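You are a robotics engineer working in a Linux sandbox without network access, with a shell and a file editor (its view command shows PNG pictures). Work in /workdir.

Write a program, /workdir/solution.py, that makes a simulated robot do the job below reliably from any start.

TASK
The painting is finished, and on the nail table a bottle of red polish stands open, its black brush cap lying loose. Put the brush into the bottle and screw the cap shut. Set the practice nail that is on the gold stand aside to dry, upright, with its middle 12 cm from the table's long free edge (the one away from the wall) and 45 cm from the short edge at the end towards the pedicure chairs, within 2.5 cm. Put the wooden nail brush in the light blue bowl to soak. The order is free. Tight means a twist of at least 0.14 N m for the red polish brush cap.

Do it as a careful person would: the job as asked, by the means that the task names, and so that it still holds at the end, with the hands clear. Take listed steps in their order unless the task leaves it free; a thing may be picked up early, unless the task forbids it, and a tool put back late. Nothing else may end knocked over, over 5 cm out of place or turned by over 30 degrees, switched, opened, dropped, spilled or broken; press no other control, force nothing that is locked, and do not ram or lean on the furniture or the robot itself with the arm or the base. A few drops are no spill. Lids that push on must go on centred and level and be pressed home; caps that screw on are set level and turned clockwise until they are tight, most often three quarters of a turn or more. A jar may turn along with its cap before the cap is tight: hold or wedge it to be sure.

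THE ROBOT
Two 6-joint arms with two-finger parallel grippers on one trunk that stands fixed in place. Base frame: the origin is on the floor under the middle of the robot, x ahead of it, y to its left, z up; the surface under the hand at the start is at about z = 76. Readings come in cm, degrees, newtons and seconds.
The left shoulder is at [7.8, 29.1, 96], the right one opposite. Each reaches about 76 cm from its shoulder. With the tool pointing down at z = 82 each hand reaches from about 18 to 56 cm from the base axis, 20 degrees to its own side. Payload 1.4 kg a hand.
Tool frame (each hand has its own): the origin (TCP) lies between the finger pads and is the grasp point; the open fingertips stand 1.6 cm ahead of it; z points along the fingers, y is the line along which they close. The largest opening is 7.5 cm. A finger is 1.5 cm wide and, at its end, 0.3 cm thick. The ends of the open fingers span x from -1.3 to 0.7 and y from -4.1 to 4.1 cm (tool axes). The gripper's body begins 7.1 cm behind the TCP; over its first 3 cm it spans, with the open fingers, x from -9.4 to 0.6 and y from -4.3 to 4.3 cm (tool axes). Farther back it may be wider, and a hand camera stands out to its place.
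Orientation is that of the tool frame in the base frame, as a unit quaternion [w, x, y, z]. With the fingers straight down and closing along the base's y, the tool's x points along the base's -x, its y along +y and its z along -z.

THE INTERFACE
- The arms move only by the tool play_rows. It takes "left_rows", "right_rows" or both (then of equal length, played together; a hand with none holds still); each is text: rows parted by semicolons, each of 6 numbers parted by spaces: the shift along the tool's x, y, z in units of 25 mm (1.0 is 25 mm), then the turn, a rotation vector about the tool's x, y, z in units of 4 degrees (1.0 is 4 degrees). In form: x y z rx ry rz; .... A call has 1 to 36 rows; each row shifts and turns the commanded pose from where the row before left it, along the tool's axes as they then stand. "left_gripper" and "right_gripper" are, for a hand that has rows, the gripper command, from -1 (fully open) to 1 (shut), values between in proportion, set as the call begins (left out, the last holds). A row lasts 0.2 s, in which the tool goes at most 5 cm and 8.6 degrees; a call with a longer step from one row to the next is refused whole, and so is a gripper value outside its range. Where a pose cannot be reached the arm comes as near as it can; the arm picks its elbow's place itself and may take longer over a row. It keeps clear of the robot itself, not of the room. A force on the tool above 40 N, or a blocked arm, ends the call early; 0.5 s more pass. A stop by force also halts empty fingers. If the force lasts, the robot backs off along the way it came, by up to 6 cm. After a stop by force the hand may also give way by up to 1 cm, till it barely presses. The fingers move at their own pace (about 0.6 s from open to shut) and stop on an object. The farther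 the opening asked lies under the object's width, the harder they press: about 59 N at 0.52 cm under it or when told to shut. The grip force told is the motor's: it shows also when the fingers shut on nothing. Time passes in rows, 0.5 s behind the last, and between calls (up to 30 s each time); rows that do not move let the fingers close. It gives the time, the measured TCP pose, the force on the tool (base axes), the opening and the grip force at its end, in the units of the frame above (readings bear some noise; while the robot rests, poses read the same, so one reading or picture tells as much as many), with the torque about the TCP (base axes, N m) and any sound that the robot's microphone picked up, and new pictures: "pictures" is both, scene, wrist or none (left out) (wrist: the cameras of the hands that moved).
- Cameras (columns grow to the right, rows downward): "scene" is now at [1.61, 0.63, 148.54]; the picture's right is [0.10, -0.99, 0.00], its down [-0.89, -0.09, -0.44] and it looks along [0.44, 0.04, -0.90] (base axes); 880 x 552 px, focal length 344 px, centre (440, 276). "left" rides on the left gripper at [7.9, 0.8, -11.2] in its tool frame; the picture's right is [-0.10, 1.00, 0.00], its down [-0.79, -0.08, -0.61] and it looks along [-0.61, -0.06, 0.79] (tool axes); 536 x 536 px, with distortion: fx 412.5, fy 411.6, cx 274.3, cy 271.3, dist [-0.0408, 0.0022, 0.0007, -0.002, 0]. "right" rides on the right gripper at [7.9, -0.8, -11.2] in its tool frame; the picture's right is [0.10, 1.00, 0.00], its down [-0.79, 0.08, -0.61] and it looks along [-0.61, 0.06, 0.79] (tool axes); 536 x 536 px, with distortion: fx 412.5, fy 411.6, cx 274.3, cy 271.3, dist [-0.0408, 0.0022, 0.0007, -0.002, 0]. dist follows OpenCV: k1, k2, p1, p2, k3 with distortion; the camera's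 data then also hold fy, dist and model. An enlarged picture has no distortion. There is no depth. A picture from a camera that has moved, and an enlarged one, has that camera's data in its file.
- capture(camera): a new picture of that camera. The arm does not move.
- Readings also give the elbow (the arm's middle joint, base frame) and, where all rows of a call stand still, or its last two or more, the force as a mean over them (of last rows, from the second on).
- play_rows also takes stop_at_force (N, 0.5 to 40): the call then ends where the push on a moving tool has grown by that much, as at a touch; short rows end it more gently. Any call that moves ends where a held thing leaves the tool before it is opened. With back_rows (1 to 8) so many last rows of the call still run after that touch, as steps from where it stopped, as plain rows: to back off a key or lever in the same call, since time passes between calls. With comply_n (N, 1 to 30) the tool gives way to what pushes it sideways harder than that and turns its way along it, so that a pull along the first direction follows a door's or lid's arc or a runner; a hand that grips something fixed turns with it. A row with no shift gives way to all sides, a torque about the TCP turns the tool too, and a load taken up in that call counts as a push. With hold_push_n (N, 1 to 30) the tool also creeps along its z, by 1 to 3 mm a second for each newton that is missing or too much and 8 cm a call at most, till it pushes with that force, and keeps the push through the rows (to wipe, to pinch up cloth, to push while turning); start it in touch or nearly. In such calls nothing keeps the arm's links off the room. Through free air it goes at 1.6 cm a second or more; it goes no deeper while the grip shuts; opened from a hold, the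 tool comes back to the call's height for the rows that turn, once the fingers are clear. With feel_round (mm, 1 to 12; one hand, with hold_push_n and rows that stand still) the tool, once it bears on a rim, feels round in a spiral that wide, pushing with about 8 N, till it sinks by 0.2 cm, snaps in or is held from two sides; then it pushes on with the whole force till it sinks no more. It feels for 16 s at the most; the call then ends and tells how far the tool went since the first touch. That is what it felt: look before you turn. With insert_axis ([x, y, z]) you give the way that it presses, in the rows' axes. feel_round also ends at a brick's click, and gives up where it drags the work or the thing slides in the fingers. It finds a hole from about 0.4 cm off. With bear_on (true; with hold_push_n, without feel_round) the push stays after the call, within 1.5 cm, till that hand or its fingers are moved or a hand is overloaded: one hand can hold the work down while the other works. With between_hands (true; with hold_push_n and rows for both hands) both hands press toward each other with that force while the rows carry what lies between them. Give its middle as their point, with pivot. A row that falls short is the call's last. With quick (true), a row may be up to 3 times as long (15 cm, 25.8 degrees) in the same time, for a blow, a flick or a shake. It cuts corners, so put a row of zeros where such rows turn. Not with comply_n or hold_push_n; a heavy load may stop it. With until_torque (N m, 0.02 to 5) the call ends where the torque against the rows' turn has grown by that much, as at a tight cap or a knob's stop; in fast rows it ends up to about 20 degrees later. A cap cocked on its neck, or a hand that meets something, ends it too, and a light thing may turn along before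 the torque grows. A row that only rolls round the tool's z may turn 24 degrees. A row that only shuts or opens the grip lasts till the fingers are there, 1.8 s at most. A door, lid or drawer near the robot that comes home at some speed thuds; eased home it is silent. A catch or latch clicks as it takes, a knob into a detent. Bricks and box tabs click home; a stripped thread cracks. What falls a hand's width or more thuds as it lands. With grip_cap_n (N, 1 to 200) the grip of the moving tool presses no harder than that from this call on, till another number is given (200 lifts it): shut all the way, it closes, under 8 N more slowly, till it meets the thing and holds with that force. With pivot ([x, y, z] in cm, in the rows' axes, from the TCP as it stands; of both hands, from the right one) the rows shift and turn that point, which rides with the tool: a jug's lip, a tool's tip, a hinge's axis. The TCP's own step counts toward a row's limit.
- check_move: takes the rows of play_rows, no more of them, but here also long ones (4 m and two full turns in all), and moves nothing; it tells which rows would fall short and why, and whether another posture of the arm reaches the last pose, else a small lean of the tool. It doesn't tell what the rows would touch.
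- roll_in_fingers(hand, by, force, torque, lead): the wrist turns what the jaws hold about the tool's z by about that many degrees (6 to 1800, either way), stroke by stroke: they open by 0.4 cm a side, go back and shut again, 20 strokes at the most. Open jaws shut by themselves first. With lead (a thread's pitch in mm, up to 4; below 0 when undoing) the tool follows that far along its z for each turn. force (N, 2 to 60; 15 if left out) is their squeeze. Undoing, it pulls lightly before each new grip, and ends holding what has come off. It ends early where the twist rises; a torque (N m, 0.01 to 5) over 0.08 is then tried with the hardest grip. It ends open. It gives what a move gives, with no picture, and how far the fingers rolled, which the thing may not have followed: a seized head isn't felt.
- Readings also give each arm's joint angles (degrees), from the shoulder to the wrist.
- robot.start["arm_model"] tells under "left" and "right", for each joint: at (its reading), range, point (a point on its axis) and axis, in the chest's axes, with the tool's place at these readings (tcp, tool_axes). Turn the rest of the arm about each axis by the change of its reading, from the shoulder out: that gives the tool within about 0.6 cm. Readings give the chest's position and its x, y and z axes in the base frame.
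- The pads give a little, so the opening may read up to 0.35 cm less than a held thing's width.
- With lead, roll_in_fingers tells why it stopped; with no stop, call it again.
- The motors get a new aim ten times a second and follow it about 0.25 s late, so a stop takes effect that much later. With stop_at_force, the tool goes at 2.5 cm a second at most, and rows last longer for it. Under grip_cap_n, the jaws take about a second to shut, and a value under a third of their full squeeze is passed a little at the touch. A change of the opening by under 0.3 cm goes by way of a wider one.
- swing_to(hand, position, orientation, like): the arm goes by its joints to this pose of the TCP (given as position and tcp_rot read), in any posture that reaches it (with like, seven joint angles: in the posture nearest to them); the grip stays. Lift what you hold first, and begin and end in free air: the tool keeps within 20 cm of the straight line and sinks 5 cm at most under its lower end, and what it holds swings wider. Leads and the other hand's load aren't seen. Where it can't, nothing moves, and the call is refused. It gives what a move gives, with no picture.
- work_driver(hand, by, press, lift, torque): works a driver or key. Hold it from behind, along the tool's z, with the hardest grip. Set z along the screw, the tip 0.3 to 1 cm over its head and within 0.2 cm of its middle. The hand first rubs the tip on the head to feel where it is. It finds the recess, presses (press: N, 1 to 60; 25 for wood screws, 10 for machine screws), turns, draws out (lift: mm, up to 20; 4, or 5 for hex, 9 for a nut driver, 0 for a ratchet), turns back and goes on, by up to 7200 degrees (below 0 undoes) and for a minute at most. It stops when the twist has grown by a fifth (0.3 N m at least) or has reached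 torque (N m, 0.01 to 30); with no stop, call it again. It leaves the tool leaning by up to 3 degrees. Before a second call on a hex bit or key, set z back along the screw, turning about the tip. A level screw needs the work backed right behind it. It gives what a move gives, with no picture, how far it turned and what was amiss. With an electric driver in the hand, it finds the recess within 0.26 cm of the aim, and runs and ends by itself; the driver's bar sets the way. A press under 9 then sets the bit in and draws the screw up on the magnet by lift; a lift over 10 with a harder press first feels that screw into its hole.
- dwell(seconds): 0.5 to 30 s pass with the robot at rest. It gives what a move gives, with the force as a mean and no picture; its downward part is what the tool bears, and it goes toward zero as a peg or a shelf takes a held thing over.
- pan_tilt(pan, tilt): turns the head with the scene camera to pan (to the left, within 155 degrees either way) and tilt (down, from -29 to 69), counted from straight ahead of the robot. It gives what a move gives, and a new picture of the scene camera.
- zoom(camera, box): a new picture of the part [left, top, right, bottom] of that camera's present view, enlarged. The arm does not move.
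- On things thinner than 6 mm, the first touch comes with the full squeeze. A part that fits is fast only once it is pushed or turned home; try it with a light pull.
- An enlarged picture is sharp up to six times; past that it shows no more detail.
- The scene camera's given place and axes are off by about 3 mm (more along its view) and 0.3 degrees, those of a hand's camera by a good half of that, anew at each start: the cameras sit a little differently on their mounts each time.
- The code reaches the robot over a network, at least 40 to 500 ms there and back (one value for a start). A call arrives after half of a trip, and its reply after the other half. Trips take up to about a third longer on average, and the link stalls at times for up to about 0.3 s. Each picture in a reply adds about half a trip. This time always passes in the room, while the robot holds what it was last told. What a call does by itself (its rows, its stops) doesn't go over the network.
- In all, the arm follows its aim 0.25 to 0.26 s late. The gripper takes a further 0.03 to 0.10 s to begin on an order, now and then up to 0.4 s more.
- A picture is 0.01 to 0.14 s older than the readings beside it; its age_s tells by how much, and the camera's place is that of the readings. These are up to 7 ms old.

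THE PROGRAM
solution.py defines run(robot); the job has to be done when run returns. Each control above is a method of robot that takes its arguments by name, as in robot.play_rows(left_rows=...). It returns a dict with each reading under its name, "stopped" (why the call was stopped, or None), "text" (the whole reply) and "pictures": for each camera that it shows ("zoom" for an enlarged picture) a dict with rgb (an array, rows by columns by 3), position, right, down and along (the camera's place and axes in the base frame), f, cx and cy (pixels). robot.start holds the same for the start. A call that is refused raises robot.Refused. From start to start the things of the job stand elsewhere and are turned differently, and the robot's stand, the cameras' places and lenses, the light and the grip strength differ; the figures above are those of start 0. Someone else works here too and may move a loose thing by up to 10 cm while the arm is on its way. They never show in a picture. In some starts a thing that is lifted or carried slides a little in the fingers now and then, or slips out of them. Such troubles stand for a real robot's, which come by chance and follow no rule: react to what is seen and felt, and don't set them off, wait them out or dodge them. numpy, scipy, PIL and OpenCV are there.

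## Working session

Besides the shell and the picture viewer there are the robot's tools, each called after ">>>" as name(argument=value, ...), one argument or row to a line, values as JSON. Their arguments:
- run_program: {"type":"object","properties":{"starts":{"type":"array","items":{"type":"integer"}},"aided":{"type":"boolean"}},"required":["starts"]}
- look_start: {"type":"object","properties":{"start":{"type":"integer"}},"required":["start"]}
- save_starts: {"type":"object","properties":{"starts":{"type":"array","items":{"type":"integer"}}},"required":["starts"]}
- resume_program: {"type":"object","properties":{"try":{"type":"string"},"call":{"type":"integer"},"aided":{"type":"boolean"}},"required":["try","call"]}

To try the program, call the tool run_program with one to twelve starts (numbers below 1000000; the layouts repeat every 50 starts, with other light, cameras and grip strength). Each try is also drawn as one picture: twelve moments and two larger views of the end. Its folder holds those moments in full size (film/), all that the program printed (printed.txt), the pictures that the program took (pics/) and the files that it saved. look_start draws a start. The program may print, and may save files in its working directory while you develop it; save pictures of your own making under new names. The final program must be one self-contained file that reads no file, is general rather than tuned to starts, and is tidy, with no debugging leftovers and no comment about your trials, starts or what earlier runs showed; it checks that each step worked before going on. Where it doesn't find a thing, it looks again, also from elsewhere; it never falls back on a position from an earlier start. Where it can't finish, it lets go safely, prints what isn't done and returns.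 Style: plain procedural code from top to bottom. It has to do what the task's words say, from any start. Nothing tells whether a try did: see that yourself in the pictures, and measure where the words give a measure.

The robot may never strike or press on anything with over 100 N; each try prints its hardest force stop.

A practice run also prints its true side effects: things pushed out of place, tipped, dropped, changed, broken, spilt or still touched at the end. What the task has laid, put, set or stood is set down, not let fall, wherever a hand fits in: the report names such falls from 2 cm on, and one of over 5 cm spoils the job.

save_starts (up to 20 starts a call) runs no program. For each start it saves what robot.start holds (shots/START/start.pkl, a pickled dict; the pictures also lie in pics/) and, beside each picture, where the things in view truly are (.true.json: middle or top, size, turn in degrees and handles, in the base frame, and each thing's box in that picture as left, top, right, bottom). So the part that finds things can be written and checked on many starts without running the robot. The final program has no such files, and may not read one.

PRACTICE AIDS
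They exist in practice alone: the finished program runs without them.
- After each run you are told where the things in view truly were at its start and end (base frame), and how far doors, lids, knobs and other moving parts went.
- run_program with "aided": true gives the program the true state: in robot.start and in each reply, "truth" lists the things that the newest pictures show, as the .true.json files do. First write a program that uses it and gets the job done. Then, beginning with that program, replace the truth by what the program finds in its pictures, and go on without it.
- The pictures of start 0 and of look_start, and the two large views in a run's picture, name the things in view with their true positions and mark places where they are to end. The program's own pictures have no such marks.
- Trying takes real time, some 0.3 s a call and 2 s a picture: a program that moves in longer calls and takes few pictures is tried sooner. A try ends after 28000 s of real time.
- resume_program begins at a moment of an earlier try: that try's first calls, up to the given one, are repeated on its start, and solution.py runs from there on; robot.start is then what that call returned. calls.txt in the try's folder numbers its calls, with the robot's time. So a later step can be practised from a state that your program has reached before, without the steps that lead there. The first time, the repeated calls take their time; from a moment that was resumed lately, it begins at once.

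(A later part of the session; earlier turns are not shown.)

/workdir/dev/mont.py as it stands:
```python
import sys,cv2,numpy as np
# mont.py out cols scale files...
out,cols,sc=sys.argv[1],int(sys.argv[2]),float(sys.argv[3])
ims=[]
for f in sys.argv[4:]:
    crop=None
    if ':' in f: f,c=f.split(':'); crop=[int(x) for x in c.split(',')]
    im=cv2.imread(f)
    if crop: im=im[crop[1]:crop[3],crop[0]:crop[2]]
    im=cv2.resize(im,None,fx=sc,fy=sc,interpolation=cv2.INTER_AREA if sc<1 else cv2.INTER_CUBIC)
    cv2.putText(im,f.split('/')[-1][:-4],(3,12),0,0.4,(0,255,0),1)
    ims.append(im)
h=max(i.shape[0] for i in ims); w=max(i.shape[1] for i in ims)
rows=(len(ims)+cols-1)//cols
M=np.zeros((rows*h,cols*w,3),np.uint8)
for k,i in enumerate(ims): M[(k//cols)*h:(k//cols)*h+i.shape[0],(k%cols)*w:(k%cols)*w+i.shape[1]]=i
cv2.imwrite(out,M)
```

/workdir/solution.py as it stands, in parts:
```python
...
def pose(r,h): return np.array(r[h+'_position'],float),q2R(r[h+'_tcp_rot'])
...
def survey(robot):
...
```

```bash
cd /workdir; mkdir -p src; cat > src/a_head.py <<'E'
"""Close the red polish, set the gold nail stand aside and put the nail brush to soak."""
import cv2
import numpy as np
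from scipy import ndimage
from scipy.optimize import least_squares, minimize
from scipy.spatial.transform import Rotation

# Lengths are in cm and angles in degrees, in the base frame unless said otherwise.
TABLE_Z = 76.0
UP = np.array([0.0, 0.0, 1.0])
SIDE = {"left": 1, "right": -1}

JOINT_LOW = np.array([-148.0, -88, 2, -88, 2, -118])
JOINT_HIGH = np.array([173.0, 118, 175, 88, 178, 118])
JOINT_STICK = np.array([0.13, 0.55, 0.45, 0.28, 0.28, 0.25])  # how far friction holds a joint back
UPPER_ARM, FOREARM, FOREARM_BEND, WRIST, HAND, CRANK = 26.4, 25.22, 13.76, 7.4, 16.64, 4.41


# ---------------------------------------------------------------- geometry

def unit(v):
    return v / np.linalg.norm(v, axis=-1, keepdims=True)


def turn(vector):
    """Rotation matrix of a rotation vector."""
    return Rotation.from_rotvec(np.radians(vector)).as_matrix()


def turn_between(first, second):
    """Rotation vector, in the first frame's axes, that leads to the second frame."""
    return np.degrees(Rotation.from_matrix(first.T @ second).as_rotvec())


def heading(angle):
    a = np.radians(angle)
    return np.stack([np.cos(a), np.sin(a), np.zeros_like(a)], -1)


def bearing(v):
    return np.degrees(np.arctan2(v[..., 1], v[..., 0]))


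def wrap(angle):
    return (angle + 180) % 360 - 180


def tool_axes(yaw, lean, roll=0.0):
    """Fingers down with the camera behind, then leant to point towards yaw and rolled sideways."""
    yaw, lean, roll = np.broadcast_arrays(yaw, lean, roll)
    angles = np.stack([yaw, roll, 180 - lean], -1).astype(float)
    return Rotation.from_euler("ZXY", angles, degrees=True).as_matrix()


def shoulder(hand):
    return np.array([6.0, 30.0 * SIDE[hand], 96.0])


def forward(hand, joints):
    """TCP, tool axes, and a point and the axis of each joint, as the motors read them."""
    side, q = SIDE[hand], np.radians(joints)
    out, across = heading(-side * joints[0]), heading(90 - side * joints[0])
    pitches = [q[1], q[1] + q[2] - np.radians(FOREARM_BEND), q[1:4].sum(), q[1:4].sum() + np.pi / 2]
    upper, fore, link, back = [np.sin(a) * out + np.cos(a) * UP for a in pitches]
    points = np.cumsum([shoulder(hand), 2 * out, UPPER_ARM * upper, FOREARM * fore, WRIST * link, 0 * UP], 0)
    z = np.sin(q[4]) * link - side * np.cos(q[4]) * across
    x = np.cos(q[5]) * back - side * np.sin(q[5]) * np.cross(z, back)
    axes = np.array([-side * UP, across, across, across, -side * back, -side * z])
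    return points[5] + HAND * z + CRANK * x, np.stack([x, np.cross(z, x), z], 1), points, axes


def inverse(hand, tcp, axes):
    """Joint angles for tool poses, and how many degrees the tightest joint has to spare."""
    side, x, z = SIDE[hand], axes[..., 0], axes[..., 2]
    wrist = tcp - HAND * z - CRANK * x - shoulder(hand)
    azimuth = bearing(wrist)
    out = heading(azimuth)
    pitch = np.arctan2((z * out).sum(-1), z[..., 2]) % (2 * np.pi)
    sway = np.arcsin(np.clip((z * heading(azimuth + 90)).sum(-1), -1, 1))
    ahead = np.hypot(wrist[..., 0], wrist[..., 1]) - 2 - WRIST * np.sin(pitch)
    above = wrist[..., 2] - WRIST * np.cos(pitch)
    span, a, b = np.hypot(ahead, above), UPPER_ARM, FOREARM
    lift = np.arctan2(ahead, above) - np.arccos(np.clip((a * a + span ** 2 - b * b) / (2 * a * span), -1, 1))
    bend = np.arccos(np.clip((span ** 2 - a * a - b * b) / (2 * a * b), -1, 1))
    elbow = bend + np.radians(FOREARM_BEND)
    back = np.cos(pitch)[..., None] * out - np.sin(pitch)[..., None] * UP
    spin = np.arctan2((np.cross(back, x) * z).sum(-1), (back * x).sum(-1))
    joints = np.degrees(np.stack([-side * np.radians(azimuth), lift, elbow, pitch - lift - elbow,
                                  np.pi / 2 + side * sway, -side * spin], -1))
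    spare = np.minimum(joints - JOINT_LOW, JOINT_HIGH - joints).min(-1)
    return joints, np.minimum(spare, 5 * (a + b - span))


# ---------------------------------------------------------------- pictures

def camera_axes(picture):
    return np.stack([picture["right"], picture["down"], picture["along"]], 1)


def project(picture, points):
    local = (np.asarray(points, float) - picture["position"]) @ camera_axes(picture)
    depth = np.maximum(local[..., 2], 1e-3)
    x, y = np.clip(local[..., 0] / depth, -9, 9), np.clip(local[..., 1] / depth, -9, 9)
    if "dist" in picture:
        k1, k2, p1, p2 = picture["dist"][:4]
        r = np.minimum(x * x + y * y, 2)
        gain = 1 + k1 * r + k2 * r * r
        x, y = (x * gain + 2 * p1 * x * y + p2 * (r + 2 * x * x),
                y * gain + 2 * p2 * x * y + p1 * (r + 2 * y * y))
    return np.stack([picture["cx"] + picture["f"] * x, picture["cy"] + picture.get("fy", picture["f"]) * y], -1)


def sight_lines(picture, pixels):
    lens = np.array([[picture["f"], 0, picture["cx"]], [0, picture.get("fy", picture["f"]), picture["cy"]], [0, 0, 1]])
    flat = cv2.undistortPoints(np.asarray(pixels, float).reshape(-1, 1, 2), lens,
                               np.asarray(picture.get("dist", np.zeros(5)), float)).reshape(-1, 2)
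    return unit(np.c_[flat, np.ones(len(flat))] @ camera_axes(picture).T)


def on_table(picture, pixels, height=0.0):
    """Where the pixels' sight lines meet the level at this height over the table."""
    lines = sight_lines(picture, pixels)
    reach = (picture["position"][2] - TABLE_Z - height) / np.maximum(-lines[:, 2], 0.05)
    return picture["position"] + lines * reach[:, None]


def in_frame(picture, pixels, border=1):
    rows, columns = picture["rgb"].shape[:2]
    return ((pixels > border) & (pixels < np.array([columns, rows]) - 1 - border)).all(-1)


def grid_points(corner, shape, scale):
    rows, columns = np.indices(shape) / scale
    return np.stack([corner[0] + rows, corner[1] + columns, np.full(shape, TABLE_Z)], -1)


def top_view(picture, corner, shape, scale):
    """The picture laid onto the table's level (rows along x, columns along y), and where it covers it."""
    pixels = project(picture, grid_points(corner, shape, scale)).astype(np.float32)
    seen = in_frame(picture, pixels)
    return cv2.remap(picture["rgb"], pixels, None, cv2.INTER_LINEAR) * seen[..., None], seen


def find_spots(picture, farthest):
    """Spots of polish on the table: x, y, size and two colour ratios of each."""
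    rows, columns = picture["rgb"].shape[:2]
    lines = sight_lines(picture, [[u, v] for u in np.linspace(0, columns, 5) for v in np.linspace(0, rows, 5)])
    reach = np.minimum((picture["position"][2] - TABLE_Z) / np.maximum(-lines[:, 2], 0.3), farthest)
    cover = (picture["position"] + lines * reach[:, None])[:, :2]
    corner, scale, half = cover.min(0), 10, 11
    view, _ = top_view(picture, corner, tuple((np.ptp(cover, axis=0) * scale).astype(int) + 1), scale)
    ground = cv2.medianBlur(view, 27).astype(np.float32) + 2
    ratio = (cv2.GaussianBlur(view.astype(np.float32), (0, 0), 0.8) + 2) / ground
    count, labels, stats, middles = cv2.connectedComponentsWithStats((ratio[..., 1] < 0.88).astype(np.uint8))
    offsets = np.mgrid[-half:half + 1, -half:half + 1] / scale
    radii = np.hypot(*offsets)
    spots = []
    for label in range(1, count):
        radius = np.sqrt(stats[label, 4] / np.pi) / scale
        column, row = np.round(middles[label]).astype(int)
        window = np.s_[max(row - half, 0):row + half + 1, max(column - half, 0):column + half + 1]
        own = labels[window] == label
        if not 0.13 < radius < 0.7 or own.shape != radii.shape or own.sum() < 5 or ground[row, column, 1] < 50:
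            continue
        dark = 1 - ratio[window][..., 1]
        rim = ratio[window][(radii > radius + 0.2) & (radii < radius + 0.45)]
        weight = np.maximum(dark - 0.3 * dark[own].max(), 1e-6) * own
        weight /= weight.sum()
        colour = 1 - (ratio[window] * weight[..., None]).sum((0, 1))
        narrow, wide = np.linalg.eigvalsh(np.cov(offsets[:, own], aweights=weight[own]))
        if dark[own].max() > 0.18 and wide < 3 * narrow and colour[1] - colour[0] > 0.06 \
                and np.percentile(abs(rim - 1), 95) < 0.12:
            place = corner + np.array([row, column]) / scale + (offsets * weight).sum((1, 2))
            size = np.sqrt(max(dark[radii < radius + 0.2].sum(), 1)) / scale
            spots.append([*place, size, colour[0] / colour[1], colour[2] / colour[1]])
    return np.array(spots).reshape(-1, 5)


def enlarge(world, camera, picture, point, times):
    """An enlarged picture round a point; the picture tells how that camera stands now."""
    size = np.array(picture["rgb"].shape[1::-1], float)
    half = size / times / 2
    middle = np.clip(project(picture, point), half, size - half)
    box = [int(round(v)) for v in np.r_[middle - half, middle + half]]
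    return world["robot"].zoom(camera=camera, box=box)["pictures"]["zoom"]


E
cat > src/b_hand.py <<'E'
# ---------------------------------------------------------------- where the hands truly are

def read_joints(world, hand):
    return np.delete(np.array(world["reply"][hand + "_joint angles"], float), 2)


def read_pose(world, hand):
    w, x, y, z = world["reply"][hand + "_tcp_rot"]
    return np.array(world["reply"][hand + "_position"], float), Rotation.from_quat([x, y, z, w]).as_matrix()


def opening(world, hand):
    return world["reply"][hand + "_grip_width"]


def error_basis(hand, joints):
    """Shift and turn of the tool for a typical amount of each fault that an arm may have.

    The first six faults stand for whatever holds only near the present posture."""
    tcp, axes, points, hinges = forward(hand, joints)

    def mount(frame, pivot, shift, twist):
        lever = np.radians(np.cross(frame.T, tcp - pivot).T)
        return np.block([[frame * shift, lever * twist], [0 * frame, frame * twist]])

    z = axes[:, 2]
    by_joint = np.vstack([np.radians(np.cross(hinges, tcp - points).T), hinges.T])
    loads = [(1, 15, points[1:3].mean(0)), (2, 10, points[2:4].mean(0)), (2, 5, points[3]),
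             (3, 4.5, points[4]), (4, 7, points[4] + 7 * z)]
    torque = np.array([sum(newtons * np.cross(UP, at - points[j]) @ hinges[j] / 100
                           for link, newtons, at in loads if link >= j) for j in range(6)])
    return np.hstack([
        mount(np.eye(3), tcp, 0.1, 0.15),
        by_joint * 0.7,
        (by_joint * torque)[:, 1:5] * [0.1, 0.1, 0.5, 0.5],
        (by_joint * np.tanh(torque / 0.05))[:, 3:5] * 0.15,
        mount(np.stack([hinges[4], np.cross(z, hinges[4]), z], 1), points[4] + HAND * z, 0.4, 3.0),
        mount(np.stack([hinges[4], hinges[3], np.cross(hinges[4], hinges[3])], 1), points[4], 0.8, 2.0),
        mount(axes, tcp, 0.2, 0.3),
        mount(np.eye(3), np.array([45, 0, TABLE_Z]), 0.5, 0.3)])


def pose_error(world, hand, joints):
    return error_basis(hand, joints) @ world[hand]["faults"]


def true_pose(world, hand):
    tcp, axes = read_pose(world, hand)
    error = pose_error(world, hand, read_joints(world, hand))
    return tcp + error[:3], turn(error[3:]) @ axes


def joints_for(world, hand, tcp, axes):
    """The joint readings at which the tool truly has this pose, and what the joints have to spare."""
    joints, spare = inverse(hand, tcp, axes)
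    for _ in range(2):
        error = pose_error(world, hand, joints)
        joints, spare = inverse(hand, tcp - error[:3], turn(-error[3:]) @ axes)
    return joints, spare


def displaced(picture, tcp, error):
    """A hand camera's picture with its place corrected by the tool's error."""
    twist = turn(error[3:])
    axes = {name: twist @ picture[name] for name in ("right", "down", "along")}
    return {**picture, **axes, "position": tcp + error[:3] + twist @ (picture["position"] - tcp)}


def match_spots(spots, slopes, spread, known):
    """The likeliest pairing of spots in a picture with the known ones, and its log-likelihood."""
    unlike = (np.log(spots[:, None, 2] / known[None, :, 2]) / 0.2) ** 2 \
        + (((spots[:, None, 3:] - known[None, :, 3:]) / 0.15) ** 2).sum(-1)

    def rate(shift, doubt):
        blur = slopes @ doubt @ slopes.transpose(0, 2, 1) + np.eye(2) * 0.12 ** 2
        gap = known[None, :, :2] - (spots[:, :2] + slopes @ shift)[:, None]
        far = np.einsum("nmi,nij,nmj->nm", gap, np.linalg.inv(blur), gap)
        return 4.4 - 0.5 * (far + unlike + np.log(np.linalg.det(blur))[:, None]), blur, gap

    first = rate(np.zeros(6), spread)[0]
    best = (0.0, [], np.zeros(6))
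    for seed in np.argsort(-first.ravel())[:20]:
        shift, doubt, pairs, total = np.zeros(6), spread, [], 0.0
        while True:
            gain, blur, gap = rate(shift, doubt)
            for i, j in pairs:
                gain[i], gain[:, j] = -1, -1
            i, j = np.unravel_index(gain.argmax() if pairs else seed, gain.shape)
            if gain[i, j] < (0 if pairs else -12):
                break
            blend = doubt @ slopes[i].T @ np.linalg.inv(blur[i])
            shift, doubt = shift + blend @ gap[i, j], doubt - blend @ slopes[i] @ doubt
            pairs, total = pairs + [(i, j)], total + gain[i, j]
        if total > best[0]:
            best = (total, pairs, shift)
    return best


def hand_look(world, hand):
    """Take a picture with a hand's camera and learn the arm's faults from the spots in it."""
    arm = world[hand]
    picture = world["robot"].capture(camera=hand)["pictures"][hand]
    tcp, _ = read_pose(world, hand)
    basis = error_basis(hand, read_joints(world, hand))
    error, spread = basis @ arm["faults"], basis @ arm["doubt"] @ basis.T
    guess = displaced(picture, tcp, error)
    spots = find_spots(guess, 55)
    if len(spots) < 2 or len(world["spots"]) < 2:
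        return {**guess, "spots": 0}
    pixels = project(guess, np.c_[spots[:, :2], np.full(len(spots), TABLE_Z)])

    def places(shift):
        return on_table(displaced(picture, tcp, error + shift), pixels)[:, :2]

    slopes = np.stack([(places(0.1 * step) - spots[:, :2]) / 0.1 for step in np.eye(6)], -1)
    likelihood, pairs, shift = match_spots(spots, slopes, 2 * spread, world["spots"])
    if likelihood < 8:
        return {**guess, "spots": 0}
    seen, known = np.array(pairs).T
    stiffness = np.linalg.inv(spread)
    root = np.linalg.cholesky(stiffness).T
    fit = least_squares(lambda s: np.r_[(places(s)[seen] - world["spots"][known, :2]).ravel() / 0.04, root @ s],
                        shift, loss="soft_l1", f_scale=2)
    blend = arm["doubt"] @ basis.T @ stiffness
    left = np.linalg.inv(fit.jac[:-6].T @ fit.jac[:-6] + stiffness)
    arm["faults"] = arm["faults"] + blend @ fit.x
    arm["doubt"] = arm["doubt"] - blend @ (spread - left) @ blend.T
    note("look", hand, len(spots), len(pairs), likelihood, fit.x, error + fit.x)  # DEBUG
    return {**displaced(picture, tcp, error + fit.x), "spots": len(pairs)}


# ---------------------------------------------------------------- moving

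def take_reply(world, hand, reply):
    """Keep a reply's readings; what was learnt for the last posture fades as the arm leaves it."""
    arm, before = world[hand], read_joints(world, hand)
    world["reply"] = reply
    keep = np.ones(len(arm["faults"]))
    keep[:6] = 0.95 * np.exp(-abs(read_joints(world, hand) - before).max() / 40)
    arm["faults"] = keep * arm["faults"]
    arm["doubt"] = arm["doubt"] * np.outer(keep, keep) + np.diag(1 - keep ** 2)


def play(world, hand, aims, **options):
    """Send the motors through these joint angles; tells whether the call ran to its end."""
    arm = world[hand]
    tcp, axes = forward(hand, arm["aim"])[:2]
    rows = []
    for aim in aims:
        new_tcp, new_axes = forward(hand, aim)[:2]
        shift, twist = new_tcp - tcp, turn_between(axes, new_axes)
        parts = int(max(np.linalg.norm(shift) / 4.8, np.linalg.norm(twist) / 8.3)) + 1
        for part in range(parts):
            row = np.r_[(axes @ turn(twist * part / parts)).T @ shift / 2.5, twist / 4] / parts
            rows.append(" ".join("%.5f" % value for value in row))
        tcp, axes = new_tcp, new_axes
    for first in range(0, len(rows), 36):
        reply = world["robot"].play_rows(**{hand + "_rows": ";".join(rows[first:first + 36])}, **options)
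        take_reply(world, hand, reply)
        if reply["stopped"] or "out of reach" in reply["text"]:
            note("STOP", hand, reply["stopped"], [l for l in reply["text"].split("\n") if "reach" in l])  # DEBUG
            arm["aim"], arm["drag"] = read_joints(world, hand), np.zeros(6)
            return False
    arm["aim"] = np.array(aims[-1])
    return True


def drive(world, hand, path, **options):
    """Lead the joints along a path of readings, aiming ahead by what friction and weight hold them back."""
    arm, joints = world[hand], read_joints(world, hand)
    sag = arm["aim"] - joints - JOINT_STICK * arm["drag"]
    aims = []
    for goal in path:
        arm["drag"] = np.clip(arm["drag"] + (goal - joints) / 0.15, -1, 1)
        aim = np.clip(goal + sag + JOINT_STICK * arm["drag"], JOINT_LOW + 0.3, JOINT_HIGH - 0.3)
        aims.append(aim)
        joints = goal
    return play(world, hand, aims, **options)


def line(start, end, step):
    """Poses along the straight way between two poses, step cm or twice as many degrees apart."""
    twist = turn_between(start[1], end[1])
    count = int(max(np.linalg.norm(end[0] - start[0]), np.linalg.norm(twist) / 2) / step) + 1
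    return [(start[0] + t * (end[0] - start[0]), start[1] @ turn(t * twist)) for t in np.arange(1, count + 1) / count]


def follow(world, hand, poses, **options):
    return drive(world, hand, [joints_for(world, hand, *pose)[0] for pose in poses], **options)


def move(world, hand, tcp, axes, step=1.5, **options):
    return follow(world, hand, line(true_pose(world, hand), (tcp, axes), step), **options)


def settle(world, hand, tcp, axes, within=0.15):
    """Correct the tool until it truly stands at the pose."""
    for _ in range(5):
        now, now_axes = true_pose(world, hand)
        note("  settle", now - tcp, turn_between(axes, now_axes), level=2)  # DEBUG
        if np.linalg.norm(now - tcp) < within and np.linalg.norm(turn_between(now_axes, axes)) < 1:
            break
        move(world, hand, tcp, axes)


def set_fingers(world, hand, width, force=200):
    command = float(np.clip(1 - 2 * width / 7.5, -1, 1))
    play(world, hand, [world[hand]["aim"]] * 3, grip_cap_n=force, **{hand + "_gripper": command})
    return opening(world, hand)


def swing(world, hand, joints):
    tcp, axes = forward(hand, joints)[:2]
    x, y, z, w = Rotation.from_matrix(axes).as_quat().tolist()
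    reply = world["robot"].swing_to(hand=hand, position=tcp.tolist(), orientation=[w, x, y, z],
                                    like=np.insert(joints, 2, 0).tolist())
    take_reply(world, hand, reply)
    world[hand].update(aim=np.array(joints), drag=np.zeros(6))


def new_world(robot):
    world = {"robot": robot, "reply": robot.start, "spots": np.zeros((0, 5))}
    for hand in SIDE:
        joints = read_joints(world, hand)
        count = error_basis(hand, joints).shape[1]
        world[hand] = {"aim": joints, "drag": np.zeros(6), "faults": np.zeros(count), "doubt": np.eye(count)}
    return world


E
cat > src/dbg.py <<'E'
import pickle, time
LEVEL = 2
def _f(a):
    if isinstance(a, np.ndarray): return np.array2string(a, precision=2, suppress_small=True, max_line_width=300, separator=' ').replace('  ', ' ').replace('  ', ' ')
    if isinstance(a, (float, np.floating)): return '%.2f' % a
    return str(a)
def note(*a, level=1):
    if level <= LEVEL:
        with open('log.txt', 'a') as f: f.write(' '.join(_f(x) for x in a) + '\n')
def keep(name, obj):
    pickle.dump(obj, open(name + '.pkl', 'wb'))

E
cat > dev/exp_common.py <<'E'
def park0(world,hand):
    s=SIDE[hand]
    swing(world,hand,inverse(hand,np.array([6,55*s,102.]),tool_axes(90*s,5))[0])
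def quick_survey(world):
    robot=world['robot']
    for h in SIDE: park0(world,h)
    r=robot.pan_tilt(pan=-5,tilt=55); world['reply']=r; sc=world['scene']=r['pictures']['scene']
    for x in(42,70):
        for y in(-25,15):
            z=enlarge(world,'scene',sc,[x,y,76],1100/sc['f'])
            for s in find_spots(z,130):
                if not len(world['spots']) or np.linalg.norm(world['spots'][:,:2]-s[:2],axis=1).min()>.4: world['spots']=np.vstack([world['spots'],s])
    note('spots',len(world['spots']))
E
cat src/a_head.py src/dbg.py src/b_hand.py dev/exp_common.py > solution.py; cat >> solution.py <<'E'
def run(robot):
    world=new_world(robot); quick_survey(world)
    T={t['name']:np.array(t.get('centre',[0,0,0])) for t in robot.start['truth']}
    h='right'; out={}
    swing(world,h,inverse(h,np.array([38,-10,95.]),tool_axes(30,5))[0])
    hand_look(world,h)
    for n,yaw,d in(('red polish',50,5),('red polish brush cap',0,3),('practice nail on the gold stand',10,4),('soak bowl',-45,14)):
        p=T[n]-d*heading(yaw); p[2]=90; R=tool_axes(yaw,10)
        move(world,h,p,R,3); settle(world,h,p,R); out[n+' top']=hand_look(world,h)
        p[2]=83; R=tool_axes(yaw,50)
        move(world,h,p,R,2); settle(world,h,p,R,.08); pic=hand_look(world,h); out[n]=pic
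        z=enlarge(world,h,pic,T[n],2.2 if 'bowl' not in n else 1.5)
        out[n+' zoom']=displaced(z,read_pose(world,h)[0],pose_error(world,h,read_joints(world,h)))
        p[2]=90; move(world,h,p,R,3)
    keep('side',out)
E
```

```text
(no output)
```

>>> run_program(
  starts=[28],
  aided=true,
)

```text
start 28: the program ran to its end; ended at 58 s after 53 calls; force stops 0; side effects: none; picture: runs/009_start28/film.png
truly, at the start (base frame, cm): red polish middle [33.9, -6.3, 78.4], turned 85.0 degrees; practice nail on the gold stand middle [55.9, -21.6, 77.3], turned -172.0 degrees; nail table top [60.5, -12.5, 76.0], turned 0.0 degrees; nail brush middle [63.1, -3.1, 77.7], turned -10.0 degrees; soak bowl middle [40.2, -39.6, 78.8], turned -28.0 degrees; red polish brush cap middle [40.3, -15.1, 77.1], turned 0.0 degrees; practice nail on the grey stand middle [54.7, -28.5, 77.3], turned 0.0 degrees; pink polish brush cap middle [55.0, -5.0, 80.2], turned -90.0 degrees; coral polish brush cap middle [61.0, -12.0, 80.2], turned -70.0 degrees; practice nail on the black stand middle [55.9, -36.0, 77.3], turned 0.0 degrees; pink polish middle [55.0, -5.0, 78.4], turned -90.0 degrees; coral polish middle [61.0, -12.0, 78.4], turned -70.0 degrees; practice nail on the green stand middle [65.0, -25.0, 77.3], turned 0.0 degrees; practice nail on the blue stand middle [67.0, -34.0, 77.3], turned 0.0 degrees
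truly, at the end (base frame, cm): red polish middle [33.9, -6.3, 78.4], turned 85.0 degrees; practice nail on the gold stand middle [55.9, -21.6, 77.3], turned -172.0 degrees; nail table top [60.5, -12.5, 76.0], turned 0.0 degrees; nail brush middle [63.1, -3.1, 77.7], turned -10.0 degrees; soak bowl middle [40.2, -39.6, 78.8], turned -28.0 degrees; red polish brush cap middle [40.3, -15.1, 77.1], turned 0.0 degrees; practice nail on the grey stand middle [54.7, -28.5, 77.3], turned 0.0 degrees; practice nail on the black stand middle [55.9, -36.0, 77.3], turned 0.0 degrees; pink polish brush cap middle [55.0, -5.0, 80.2], turned -90.0 degrees; coral polish brush cap middle [61.0, -12.0, 80.2], turned -70.0 degrees; pink polish middle [55.0, -5.0, 78.4], turned -90.0 degrees; coral polish middle [61.0, -12.0, 78.4], turned -70.0 degrees; practice nail on the green stand middle [65.0, -25.0, 77.3], turned 0.0 degrees; practice nail on the blue stand middle [67.0, -34.0, 77.3], turned 0.0 degrees; cotton swab middle [67.5, -41.0, 76.3], turned 0.0 degrees; cotton swab middle [67.5, -43.2, 76.3], turned 4.0 degrees
truly, parts that move: nail lamp key slides from 0 (shut) to 2 (open) mm: -0 at the start, -0 to -0 on the way, -0 at the end
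```

```bash
cd /workdir; cat runs/009_start28/log.txt; python3 dev/mont.py /tmp/m.png 2 1 $(ls runs/009_start28/pics/*_zoom.png | tail -4)
```

```text
spots 93
look right 24 24 177.19 [-0.12 -0.16 0.09 1.73 -0.05 -1.43] [-0.12 -0.16 0.09 1.73 -0.05 -1.43]
  settle [ 0.13 0.09 -0.17] [-0.05 0.38 0.24]
  settle [-0.06 -0.04 -0.07] [0.08 0.08 0.12]
look right 15 15 117.87 [-0.03 -0.14 -0.01 -0.21 0.01 -0.05] [-0.15 -0.31 0.02 1.54 0.29 -1.4 ]
  settle [-0.08 -0.09 -0.1 ] [ 0.07 0.32 -0.05]
  settle [-0.1 -0.03 -0.14] [-0.03 0.28 -0.01]
  settle [0.01 0.07 0.01] [ 0. -0.23 -0.14]
look right 7 7 44.32 [-0.05 -0.07 0.33 -0.56 -0.65 0.38] [-0.26 -0.36 0.13 1.38 0.17 0.18]
  settle [-0.09 0.02 -0.05] [0.09 0.52 0.18]
look right 14 14 106.35 [-0.01 0.17 0.03 0.11 -0.08 0.35] [-0.13 -0.01 0.17 1.87 -0.39 -1.08]
  settle [ 0.01 -0.01 -0.14] [0.01 0.53 0.05]
  settle [ 0. -0.12 0.04] [-0.09 -0.15 -0.17]
  settle [0.04 0.07 0.15] [-0. -0.24 0.3 ]
  settle [ 0.07 0.07 -0. ] [-0.04 0.02 -0.06]
  settle [ 0.02 0.05 -0.05] [-0.14 0.27 -0.01]
  settle [-0.2 0.02 0.16] [ 0.26 0.21 -0.1 ]
  settle [0.33 0.01 0.01] [ 0.22 -0.49 0. ]
  settle [-0.37 -0.03 -0.35] [-0.39 1.08 -0.25]
  settle [ 0.26 -0.05 0.23] [ 0.13 -0.5 0.24]
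  settle [ 0. 0.03 -0.08] [ 0.07 -0.15 -0.09]
look right 14 13 98.38 [ 0.1 -0.02 -0.1 0.25 0.17 -0.01] [ 0.02 -0.27 0.16 1.93 -0.63 -1.19]
  settle [0.15 0.02 0.07] [0.17 0.03 0.06]
  settle [-0.17 0.07 -0.24] [-0.26 0.37 0.02]
  settle [-0.07 -0.05 -0.04] [-0.19 0.12 -0.16]
  settle [ 0.12 -0.09 0.09] [ 0.18 -0.08 0.05]
  settle [0.06 0.05 0.07] [0.02 0.02 0. ]
look right 4 4 29.37 [-0. -0.03 0.04 -0.03 0.05 0.1 ] [-0.21 -0.35 0.25 1.69 -0.65 0.24]
  settle [-0.04 -0.04 0.21] [ 0.37 -0.03 0.07]
  settle [ 0.07 -0.08 -0.03] [-0.3 -0.13 0.11]
look right 8 6 40.60 [ 0.04 -0.04 0.07 0.08 0.04 0.07] [ 0.12 0.07 0.26 1.79 -1.4 -1.17]
  settle [-0.16 -0.02 -0.15] [-0.06 0.36 -0.62]
  settle [0.22 0.1 0.16] [0.23 0.15 0.43]
  settle [ 0.02 -0.09 0.04] [-0.07 -0.46 0.09]
  settle [-0.05 0.02 0.05] [ 0.06 0.09 -0.17]
```

View /tmp/m.png

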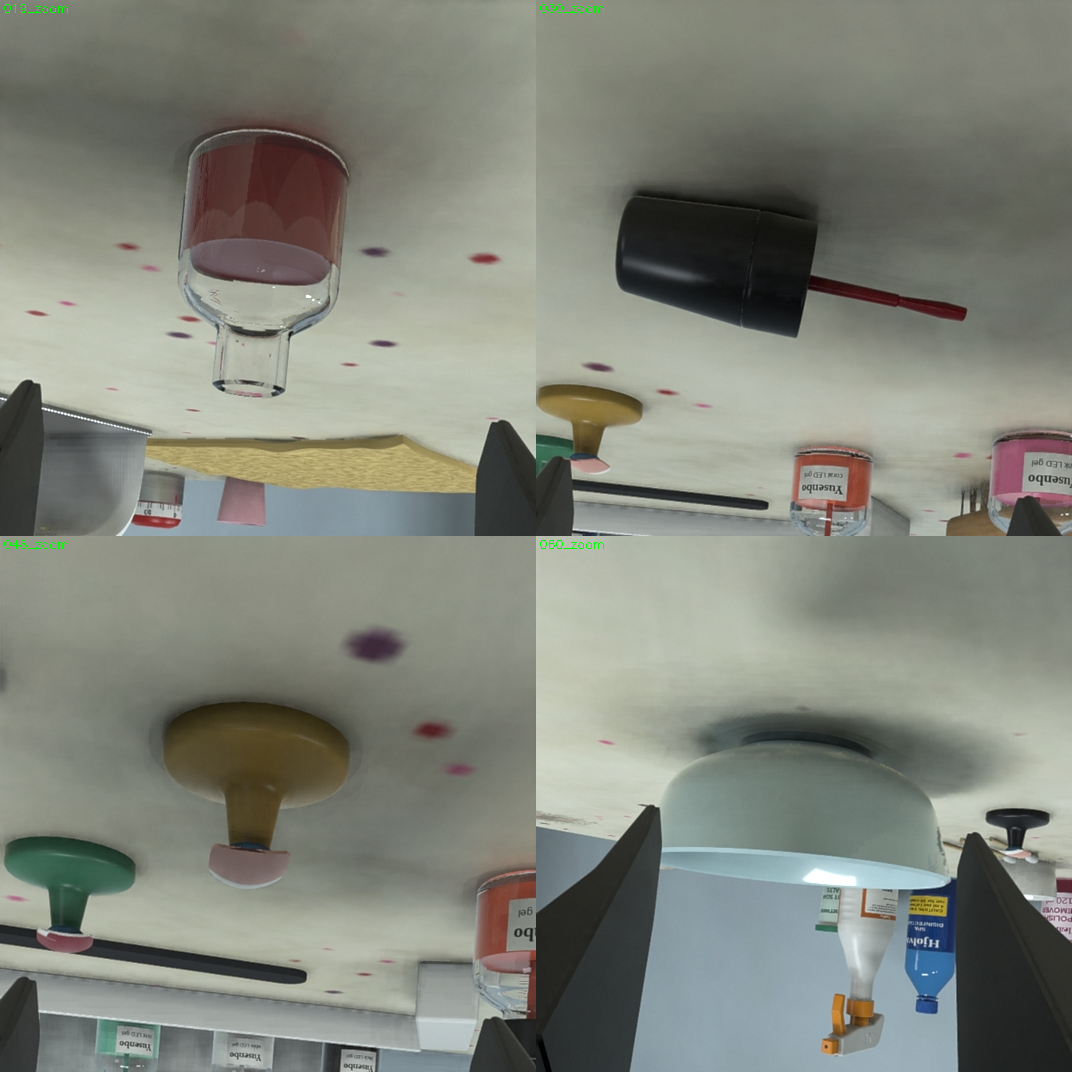

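```bash
cd /workdir; cat > dev/load.py <<'E'
import glob
for _f_ in ['src/a_head.py','src/dbg.py']+sorted(glob.glob('src/[b-z]_*.py')): exec(compile(open(_f_).read(),_f_,'exec'))
np.set_printoptions(linewidth=200,suppress=True,precision=2)
def note(*a,level=1):
    if level<=LEVEL: print(*[_f(x) for x in a])
E
cat > /tmp/a.py <<'E'
exec(open('dev/load.py').read())
out=pickle.load(open('runs/009_start28/side.pkl','rb'))
def tri(ps,uvs):
    A=np.zeros((3,3));b=np.zeros(3)
    for p,uv in zip(ps,uvs):
        d=sight_lines(p,[uv])[0];M=np.eye(3)-np.outer(d,d);A+=M;b+=M@p['position']
    return np.linalg.solve(A,b)
ims=[]
for n,uv,hh in(('red polish',(268,129),0),('red polish brush cap',(812,281),1.08),('practice nail on the gold stand',(262,167),0)):
    z=out[n+' zoom']; c=on_table(z,[uv],hh)[0]; d=unit((c-z['position'])*[1,1,0])
    if hh==0: c+=d*(1.65 if 'polish' in n else 1.85)
    else: d=np.array([1.,0,0])
    c[2]=76; print(c,z['position'])
    s=70; a=np.cross(d,UP)
    X,Z=np.meshgrid(np.arange(-4,4,1/s),np.arange(6,-1,-1/s))
    im=cv2.remap(z['rgb'][...,::-1],project(z,c+X[...,None]*a+Z[...,None]*UP).astype('f4'),None,1)
    for x in range(-4,4): cv2.line(im,((x+4)*s,0),((x+4)*s,999),(0,255,0) if x else (0,0,255),1)
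    for x in range(0,6): cv2.line(im,(0,(6-x)*s),(999,(6-x)*s),(0,255,0) if x else (0,0,255),1)
    ims.append(im[:,90:-90] if hh==0 else im)
cv2.imwrite('/tmp/m.png',np.hstack(ims))
E
python3 /tmp/a.py
```

```text
[34.23 -6.33 76.  ] [ 22.43 -21.17  84.45]
[38.36 -5.45 76.  ] [ 23.56 -15.83  84.12]
[ 56.1  -21.82  76.  ] [ 38.65 -25.45  84.18]
```

View /tmp/m.png

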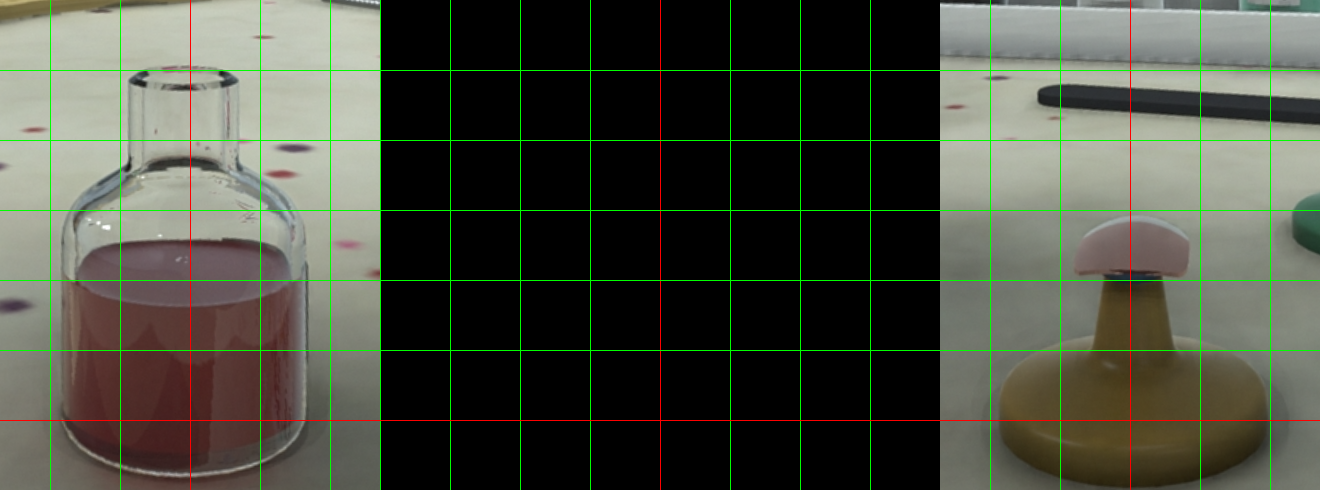

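```bash
cd /workdir; cp dev/survey_prog.py solution.py
```

```text
(no output)
```

>>> run_program(
  starts=[9,20,21,34,39,13,33,10],
  aided=true,
)

```text
start 9: the program ran to its end; ended at 14 s after 13 calls; force stops 0; side effects: none; picture: runs/010_start9/film.png
truly, at the start (base frame, cm): red polish middle [32.6, -6.7, 78.4], turned -180.0 degrees; practice nail on the gold stand middle [61.7, -2.5, 77.3], turned -70.0 degrees; nail table top [60.5, -12.5, 76.0], turned 0.0 degrees; nail brush middle [58.8, 4.3, 77.7], turned -166.0 degrees; soak bowl middle [35.3, -24.4, 78.8], turned -131.0 degrees; red polish brush cap middle [40.3, -15.1, 77.1], turned 0.0 degrees; pink polish brush cap middle [55.0, -5.0, 80.2], turned -90.0 degrees; pink polish middle [55.0, -5.0, 78.4], turned -90.0 degrees; coral polish brush cap middle [61.0, -12.0, 80.2], turned -70.0 degrees; practice nail on the grey stand middle [54.7, -28.5, 77.3], turned 0.0 degrees; coral polish middle [61.0, -12.0, 78.4], turned -70.0 degrees; practice nail on the black stand middle [55.9, -36.0, 77.3], turned 0.0 degrees; practice nail on the green stand middle [65.0, -25.0, 77.3], turned 0.0 degrees
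truly, at the end (base frame, cm): red polish middle [32.6, -6.7, 78.4], turned -180.0 degrees; practice nail on the gold stand middle [61.7, -2.5, 77.3], turned -70.0 degrees; nail table top [60.5, -12.5, 76.0], turned 0.0 degrees; nail brush middle [58.8, 4.3, 77.7], turned -166.0 degrees; soak bowl middle [35.3, -24.4, 78.8], turned -131.0 degrees

start 20: the program ran to its end; ended at 16 s after 15 calls; force stops 0; side effects: none; picture: runs/010_start20/film.png
truly, at the start (base frame, cm): red polish middle [40.7, -24.2, 78.4], turned -141.0 degrees; nail table top [41.0, -51.6, 76.0], turned -45.0 degrees; nail brush middle [57.5, -20.6, 77.7], turned 83.0 degrees; soak bowl middle [5.8, -50.2, 78.8], turned -149.0 degrees; pink polish brush cap middle [42.4, -42.4, 80.2], turned -135.0 degrees; pink polish middle [42.4, -42.4, 78.4], turned -135.0 degrees; red polish brush cap middle [24.9, -39.2, 77.1], turned -45.0 degrees; coral polish middle [41.7, -51.6, 78.4], turned -115.0 degrees; white buffer block middle [54.4, -58.7, 77.2], turned -20.0 degrees; nail lamp middle [70.7, -42.4, 80.8], turned -45.0 degrees; practice nail on the black stand middle [21.1, -65.0, 77.3], turned -45.0 degrees; practice nail on the blue stand middle [30.4, -71.4, 77.3], turned -45.0 degrees
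truly, at the end (base frame, cm): red polish middle [40.7, -24.2, 78.4], turned -141.0 degrees; practice nail on the gold stand middle [22.1, -47.6, 77.3], turned -147.0 degrees; nail table top [41.0, -51.6, 76.0], turned -45.0 degrees; nail brush middle [57.5, -20.6, 77.7], turned 83.0 degrees; soak bowl middle [5.8, -50.2, 78.8], turned -149.0 degrees
truly, parts that move: sanitiser spray trigger turns from 0 (shut) to 20 (open) degrees: -0 at the start, -0 to -0 on the way, -0 at the end

start 21: the program ran to its end; ended at 12 s after 13 calls; force stops 0; side effects: none; picture: runs/010_start21/film.png
truly, at the start (base frame, cm): red polish middle [40.0, 3.1, 78.4], turned -153.0 degrees; practice nail on the gold stand middle [59.1, -12.0, 77.3], turned 52.0 degrees; nail table top [65.5, -7.5, 76.0], turned 0.0 degrees; nail brush middle [67.2, 2.2, 77.7], turned -97.0 degrees; soak bowl middle [35.7, -22.1, 78.8], turned 30.0 degrees; red polish brush cap middle [45.3, -10.1, 77.1], turned 0.0 degrees; pink polish brush cap middle [60.0, 0.0, 80.2], turned -90.0 degrees; practice nail on the grey stand middle [59.7, -23.5, 77.3], turned 0.0 degrees; pink polish middle [60.0, 0.0, 78.4], turned -90.0 degrees; coral polish brush cap middle [66.0, -7.0, 80.2], turned -70.0 degrees; coral polish middle [66.0, -7.0, 78.4], turned -70.0 degrees
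truly, at the end (base frame, cm): red polish middle [40.0, 3.1, 78.4], turned -153.0 degrees; practice nail on the gold stand middle [59.1, -12.0, 77.3], turned 52.0 degrees; nail table top [65.5, -7.5, 76.0], turned 0.0 degrees; nail brush middle [67.2, 2.2, 77.7], turned -97.0 degrees; soak bowl middle [35.7, -22.1, 78.8], turned 30.0 degrees

start 34: the program crashed; ended at 15 s after 13 calls; force stops 0; side effects: none; picture: runs/010_start34/film.png
truly, at the start (base frame, cm): red polish middle [40.9, 14.0, 78.4], turned 110.0 degrees; practice nail on the gold stand middle [64.8, -2.3, 77.3], turned 127.0 degrees; nail table top [72.8, 5.6, 76.0], turned 45.0 degrees; nail brush middle [45.0, 28.1, 77.7], turned 60.0 degrees; soak bowl middle [61.6, -28.2, 78.8], turned -35.0 degrees; nail lamp key middle [60.8, 32.5, 85.9], slid to -0.0 (shut 0.0, open 0.2); pink polish brush cap middle [63.6, 7.1, 80.2], turned -45.0 degrees; yellow hand towel middle [35.7, 47.3, 76.3], its own corners [[35.4, 25.8, 76.3], [55.8, 45.4, 76.3], [36.5, 66.8, 76.3], [16.1, 47.2, 76.3]], 100% lying open; pink polish middle [63.6, 7.1, 78.4], turned -45.0 degrees; nail lamp middle [63.6, 35.3, 80.8], turned 45.0 degrees
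truly, at the end (base frame, cm): red polish middle [40.9, 14.0, 78.4], turned 110.0 degrees; practice nail on the gold stand middle [64.8, -2.3, 77.3], turned 127.0 degrees; nail table top [72.8, 5.6, 76.0], turned 45.0 degrees; nail brush middle [45.0, 28.1, 77.7], turned 60.0 degrees; soak bowl middle [61.6, -28.2, 78.8], turned -35.0 degrees
truly, parts that move: nail lamp key slides from 0 (shut) to 2 (open) mm: -0 at the start, -0 to -0 on the way, -0 at the end
Traceback (most recent call last):
  File "solution.py", line 72, in run
    u,v=proj(p,T[n]['centre'])
               ~^^^
KeyError: 'red polish brush cap'

start 39: the program ran to its end; ended at 18 s after 13 calls; force stops 0; side effects: none; picture: runs/010_start39/film.png
truly, at the start (base frame, cm): red polish middle [57.2, 8.5, 78.4], turned -136.0 degrees; practice nail on the gold stand middle [56.1, -17.1, 77.3], turned 66.0 degrees; nail table top [60.5, -7.5, 76.0], turned 0.0 degrees; nail brush middle [42.7, 18.6, 77.7], turned 103.0 degrees; soak bowl middle [34.2, -21.4, 78.8], turned -124.0 degrees; red polish brush cap middle [40.3, -10.1, 77.1], turned 0.0 degrees; pink polish brush cap middle [55.0, 0.0, 80.2], turned -90.0 degrees; practice nail on the grey stand middle [54.7, -23.5, 77.3], turned 0.0 degrees; pink polish middle [55.0, 0.0, 78.4], turned -90.0 degrees; coral polish brush cap middle [61.0, -7.0, 80.2], turned -70.0 degrees; coral polish middle [61.0, -7.0, 78.4], turned -70.0 degrees; practice nail on the green stand middle [65.0, -20.0, 77.3], turned 0.0 degrees
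truly, at the end (base frame, cm): red polish middle [57.2, 8.5, 78.4], turned -136.0 degrees; practice nail on the gold stand middle [56.1, -17.1, 77.3], turned 66.0 degrees; nail table top [60.5, -7.5, 76.0], turned 0.0 degrees; nail brush middle [42.7, 18.6, 77.7], turned 103.0 degrees; soak bowl middle [34.2, -21.4, 78.8], turned -124.0 degrees

start 13: the program ran to its end; ended at 13 s after 13 calls; force stops 0; side effects: none; picture: runs/010_start13/film.png
truly, at the start (base frame, cm): red polish middle [38.9, 2.1, 78.4], turned -89.0 degrees; practice nail on the gold stand middle [53.8, 4.6, 77.3], turned -178.0 degrees; nail table top [65.5, -2.5, 76.0], turned 0.0 degrees; nail brush middle [65.8, 22.8, 77.7], turned 140.0 degrees; soak bowl middle [42.7, -20.9, 78.8], turned -55.0 degrees; red polish brush cap middle [45.3, -5.1, 77.1], turned 0.0 degrees; pink polish brush cap middle [60.0, 5.0, 80.2], turned -90.0 degrees; pink polish middle [60.0, 5.0, 78.4], turned -90.0 degrees; practice nail on the grey stand middle [59.7, -18.5, 77.3], turned 0.0 degrees; coral polish brush cap middle [66.0, -2.0, 80.2], turned -70.0 degrees
truly, at the end (base frame, cm): red polish middle [38.9, 2.1, 78.4], turned -89.0 degrees; practice nail on the gold stand middle [53.8, 4.6, 77.3], turned -178.0 degrees; nail table top [65.5, -2.5, 76.0], turned 0.0 degrees; nail brush middle [65.8, 22.8, 77.7], turned 140.0 degrees; soak bowl middle [42.7, -20.9, 78.8], turned -55.0 degrees

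start 33: the program ran to its end; ended at 13 s after 13 calls; force stops 0; side effects: none; picture: runs/010_start33/film.png
truly, at the start (base frame, cm): red polish middle [35.0, -3.2, 78.4], turned 4.0 degrees; practice nail on the gold stand middle [56.4, -18.9, 77.3], turned 180.0 degrees; nail table top [65.5, -12.5, 76.0], turned 0.0 degrees; nail brush middle [64.0, 22.4, 77.7], turned 45.0 degrees; soak bowl middle [34.5, -20.7, 78.8], turned -90.0 degrees; red polish brush cap middle [45.3, -15.1, 77.1], turned 0.0 degrees; pink polish brush cap middle [60.0, -5.0, 80.2], turned -90.0 degrees; pink polish middle [60.0, -5.0, 78.4], turned -90.0 degrees; practice nail on the grey stand middle [59.7, -28.5, 77.3], turned 0.0 degrees; coral polish brush cap middle [66.0, -12.0, 80.2], turned -70.0 degrees; coral polish middle [66.0, -12.0, 78.4], turned -70.0 degrees; practice nail on the black stand middle [60.9, -36.0, 77.3], turned 0.0 degrees
truly, at the end (base frame, cm): red polish middle [35.0, -3.2, 78.4], turned 4.0 degrees; practice nail on the gold stand middle [56.4, -18.9, 77.3], turned 180.0 degrees; nail table top [65.5, -12.5, 76.0], turned 0.0 degrees; nail brush middle [64.0, 22.4, 77.7], turned 45.0 degrees; soak bowl middle [34.5, -20.7, 78.8], turned -90.0 degrees

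start 10: the program ran to its end; ended at 16 s after 13 calls; force stops 0; side effects: none; picture: runs/010_start10/film.png
truly, at the start (base frame, cm): red polish middle [38.2, 6.8, 78.4], turned -157.0 degrees; practice nail on the gold stand middle [46.5, -6.1, 77.3], turned 38.0 degrees; nail table top [60.5, -2.5, 76.0], turned 0.0 degrees; nail brush middle [64.4, 9.3, 77.7], turned 14.0 degrees; soak bowl middle [32.0, -15.6, 78.8], turned 127.0 degrees; red polish brush cap middle [40.3, -5.1, 77.1], turned 0.0 degrees; pink polish brush cap middle [55.0, 5.0, 80.2], turned -90.0 degrees; pink polish middle [55.0, 5.0, 78.4], turned -90.0 degrees; practice nail on the grey stand middle [54.7, -18.5, 77.3], turned 0.0 degrees; coral polish brush cap middle [61.0, -2.0, 80.2], turned -70.0 degrees; practice nail on the black stand middle [55.9, -26.0, 77.3], turned 0.0 degrees; coral polish middle [61.0, -2.0, 78.4], turned -70.0 degrees
truly, at the end (base frame, cm): red polish middle [38.2, 6.8, 78.4], turned -157.0 degrees; practice nail on the gold stand middle [46.5, -6.1, 77.3], turned 38.0 degrees; nail table top [60.5, -2.5, 76.0], turned 0.0 degrees; nail brush middle [64.4, 9.3, 77.7], turned 14.0 degrees; soak bowl middle [32.0, -15.6, 78.8], turned 127.0 degrees
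```

```bash
cd /workdir; cat > /tmp/a.py <<'E'
exec(open('dev/load.py').read())
import json,matplotlib
E
python3 /tmp/a.py 2>&1 | tail -1; cat > /tmp/a.py <<'E'
exec(open('dev/load.py').read())
ims=[]
for f in sorted(glob.glob('runs/*/survey.pkl'))[::3]:
    S=pickle.load(open(f,'rb')); T=S['T']
    c=np.array(T['nail table']['top'])+turn([0,0,T['nail table']['yaw']])@[-10,5,0]
    p=max([t['pictures']['zoom'] for t in S['tiles']],key=lambda p:-np.abs((project(p,c)-[440,276])/[440,276]).max())
    L=np.log(cv2.GaussianBlur(p['rgb'].astype('f4'),(0,0),1)+8)
    F=np.stack([L[...,0]-L[...,1],L[...,2]-L[...,1],L.mean(2)],-1)
    m=np.median(F.reshape(-1,3),0); print(f,m); F-=m
    V=np.stack([128+F[...,1]*500,128+F[...,2]*100,128+F[...,0]*500],-1).clip(0,255).astype('u1')
    ims.append(cv2.resize(V,None,fx=.6,fy=.6,interpolation=cv2.INTER_AREA))
cv2.imwrite('/tmp/m.png',np.vstack([np.hstack(ims[:3]),np.hstack(ims[3:6])]))
E
python3 /tmp/a.py
```

```text
ModuleNotFoundError: No module named 'matplotlib'
runs/007_start1/survey.pkl [ 0.01 -0.09  5.1 ]
runs/007_start2/survey.pkl [ 0.07 -0.14  4.91]
runs/008_start4/survey.pkl [ 0.05 -0.21  4.92]
runs/010_start13/survey.pkl [ 0.07 -0.19  5.29]
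runs/010_start33/survey.pkl [ 0.04 -0.14  4.97]Traceback (most recent call last):
  File "/tmp/a.py", line 12, in <module>
    cv2.imwrite('/tmp/m.png',np.vstack([np.hstack(ims[:3]),np.hstack(ims[3:6])]))
                             ~~~~~~~~~^^^^^^^^^^^^^^^^^^^^^^^^^^^^^^^^^^^^^^^^^^
    return _nx.concatenate(arrs, 0, dtype=dtype, casting=casting)
           ~~~~~~~~~~~~~~~^^^^^^^^^^^^^^^^^^^^^^^^^^^^^^^^^^^^^^^
ValueError: all the input array dimensions except for the concatenation axis must match exactly, but along dimension 1, the array at index 0 has size 1584 and the array at index 1 has size 1056
```

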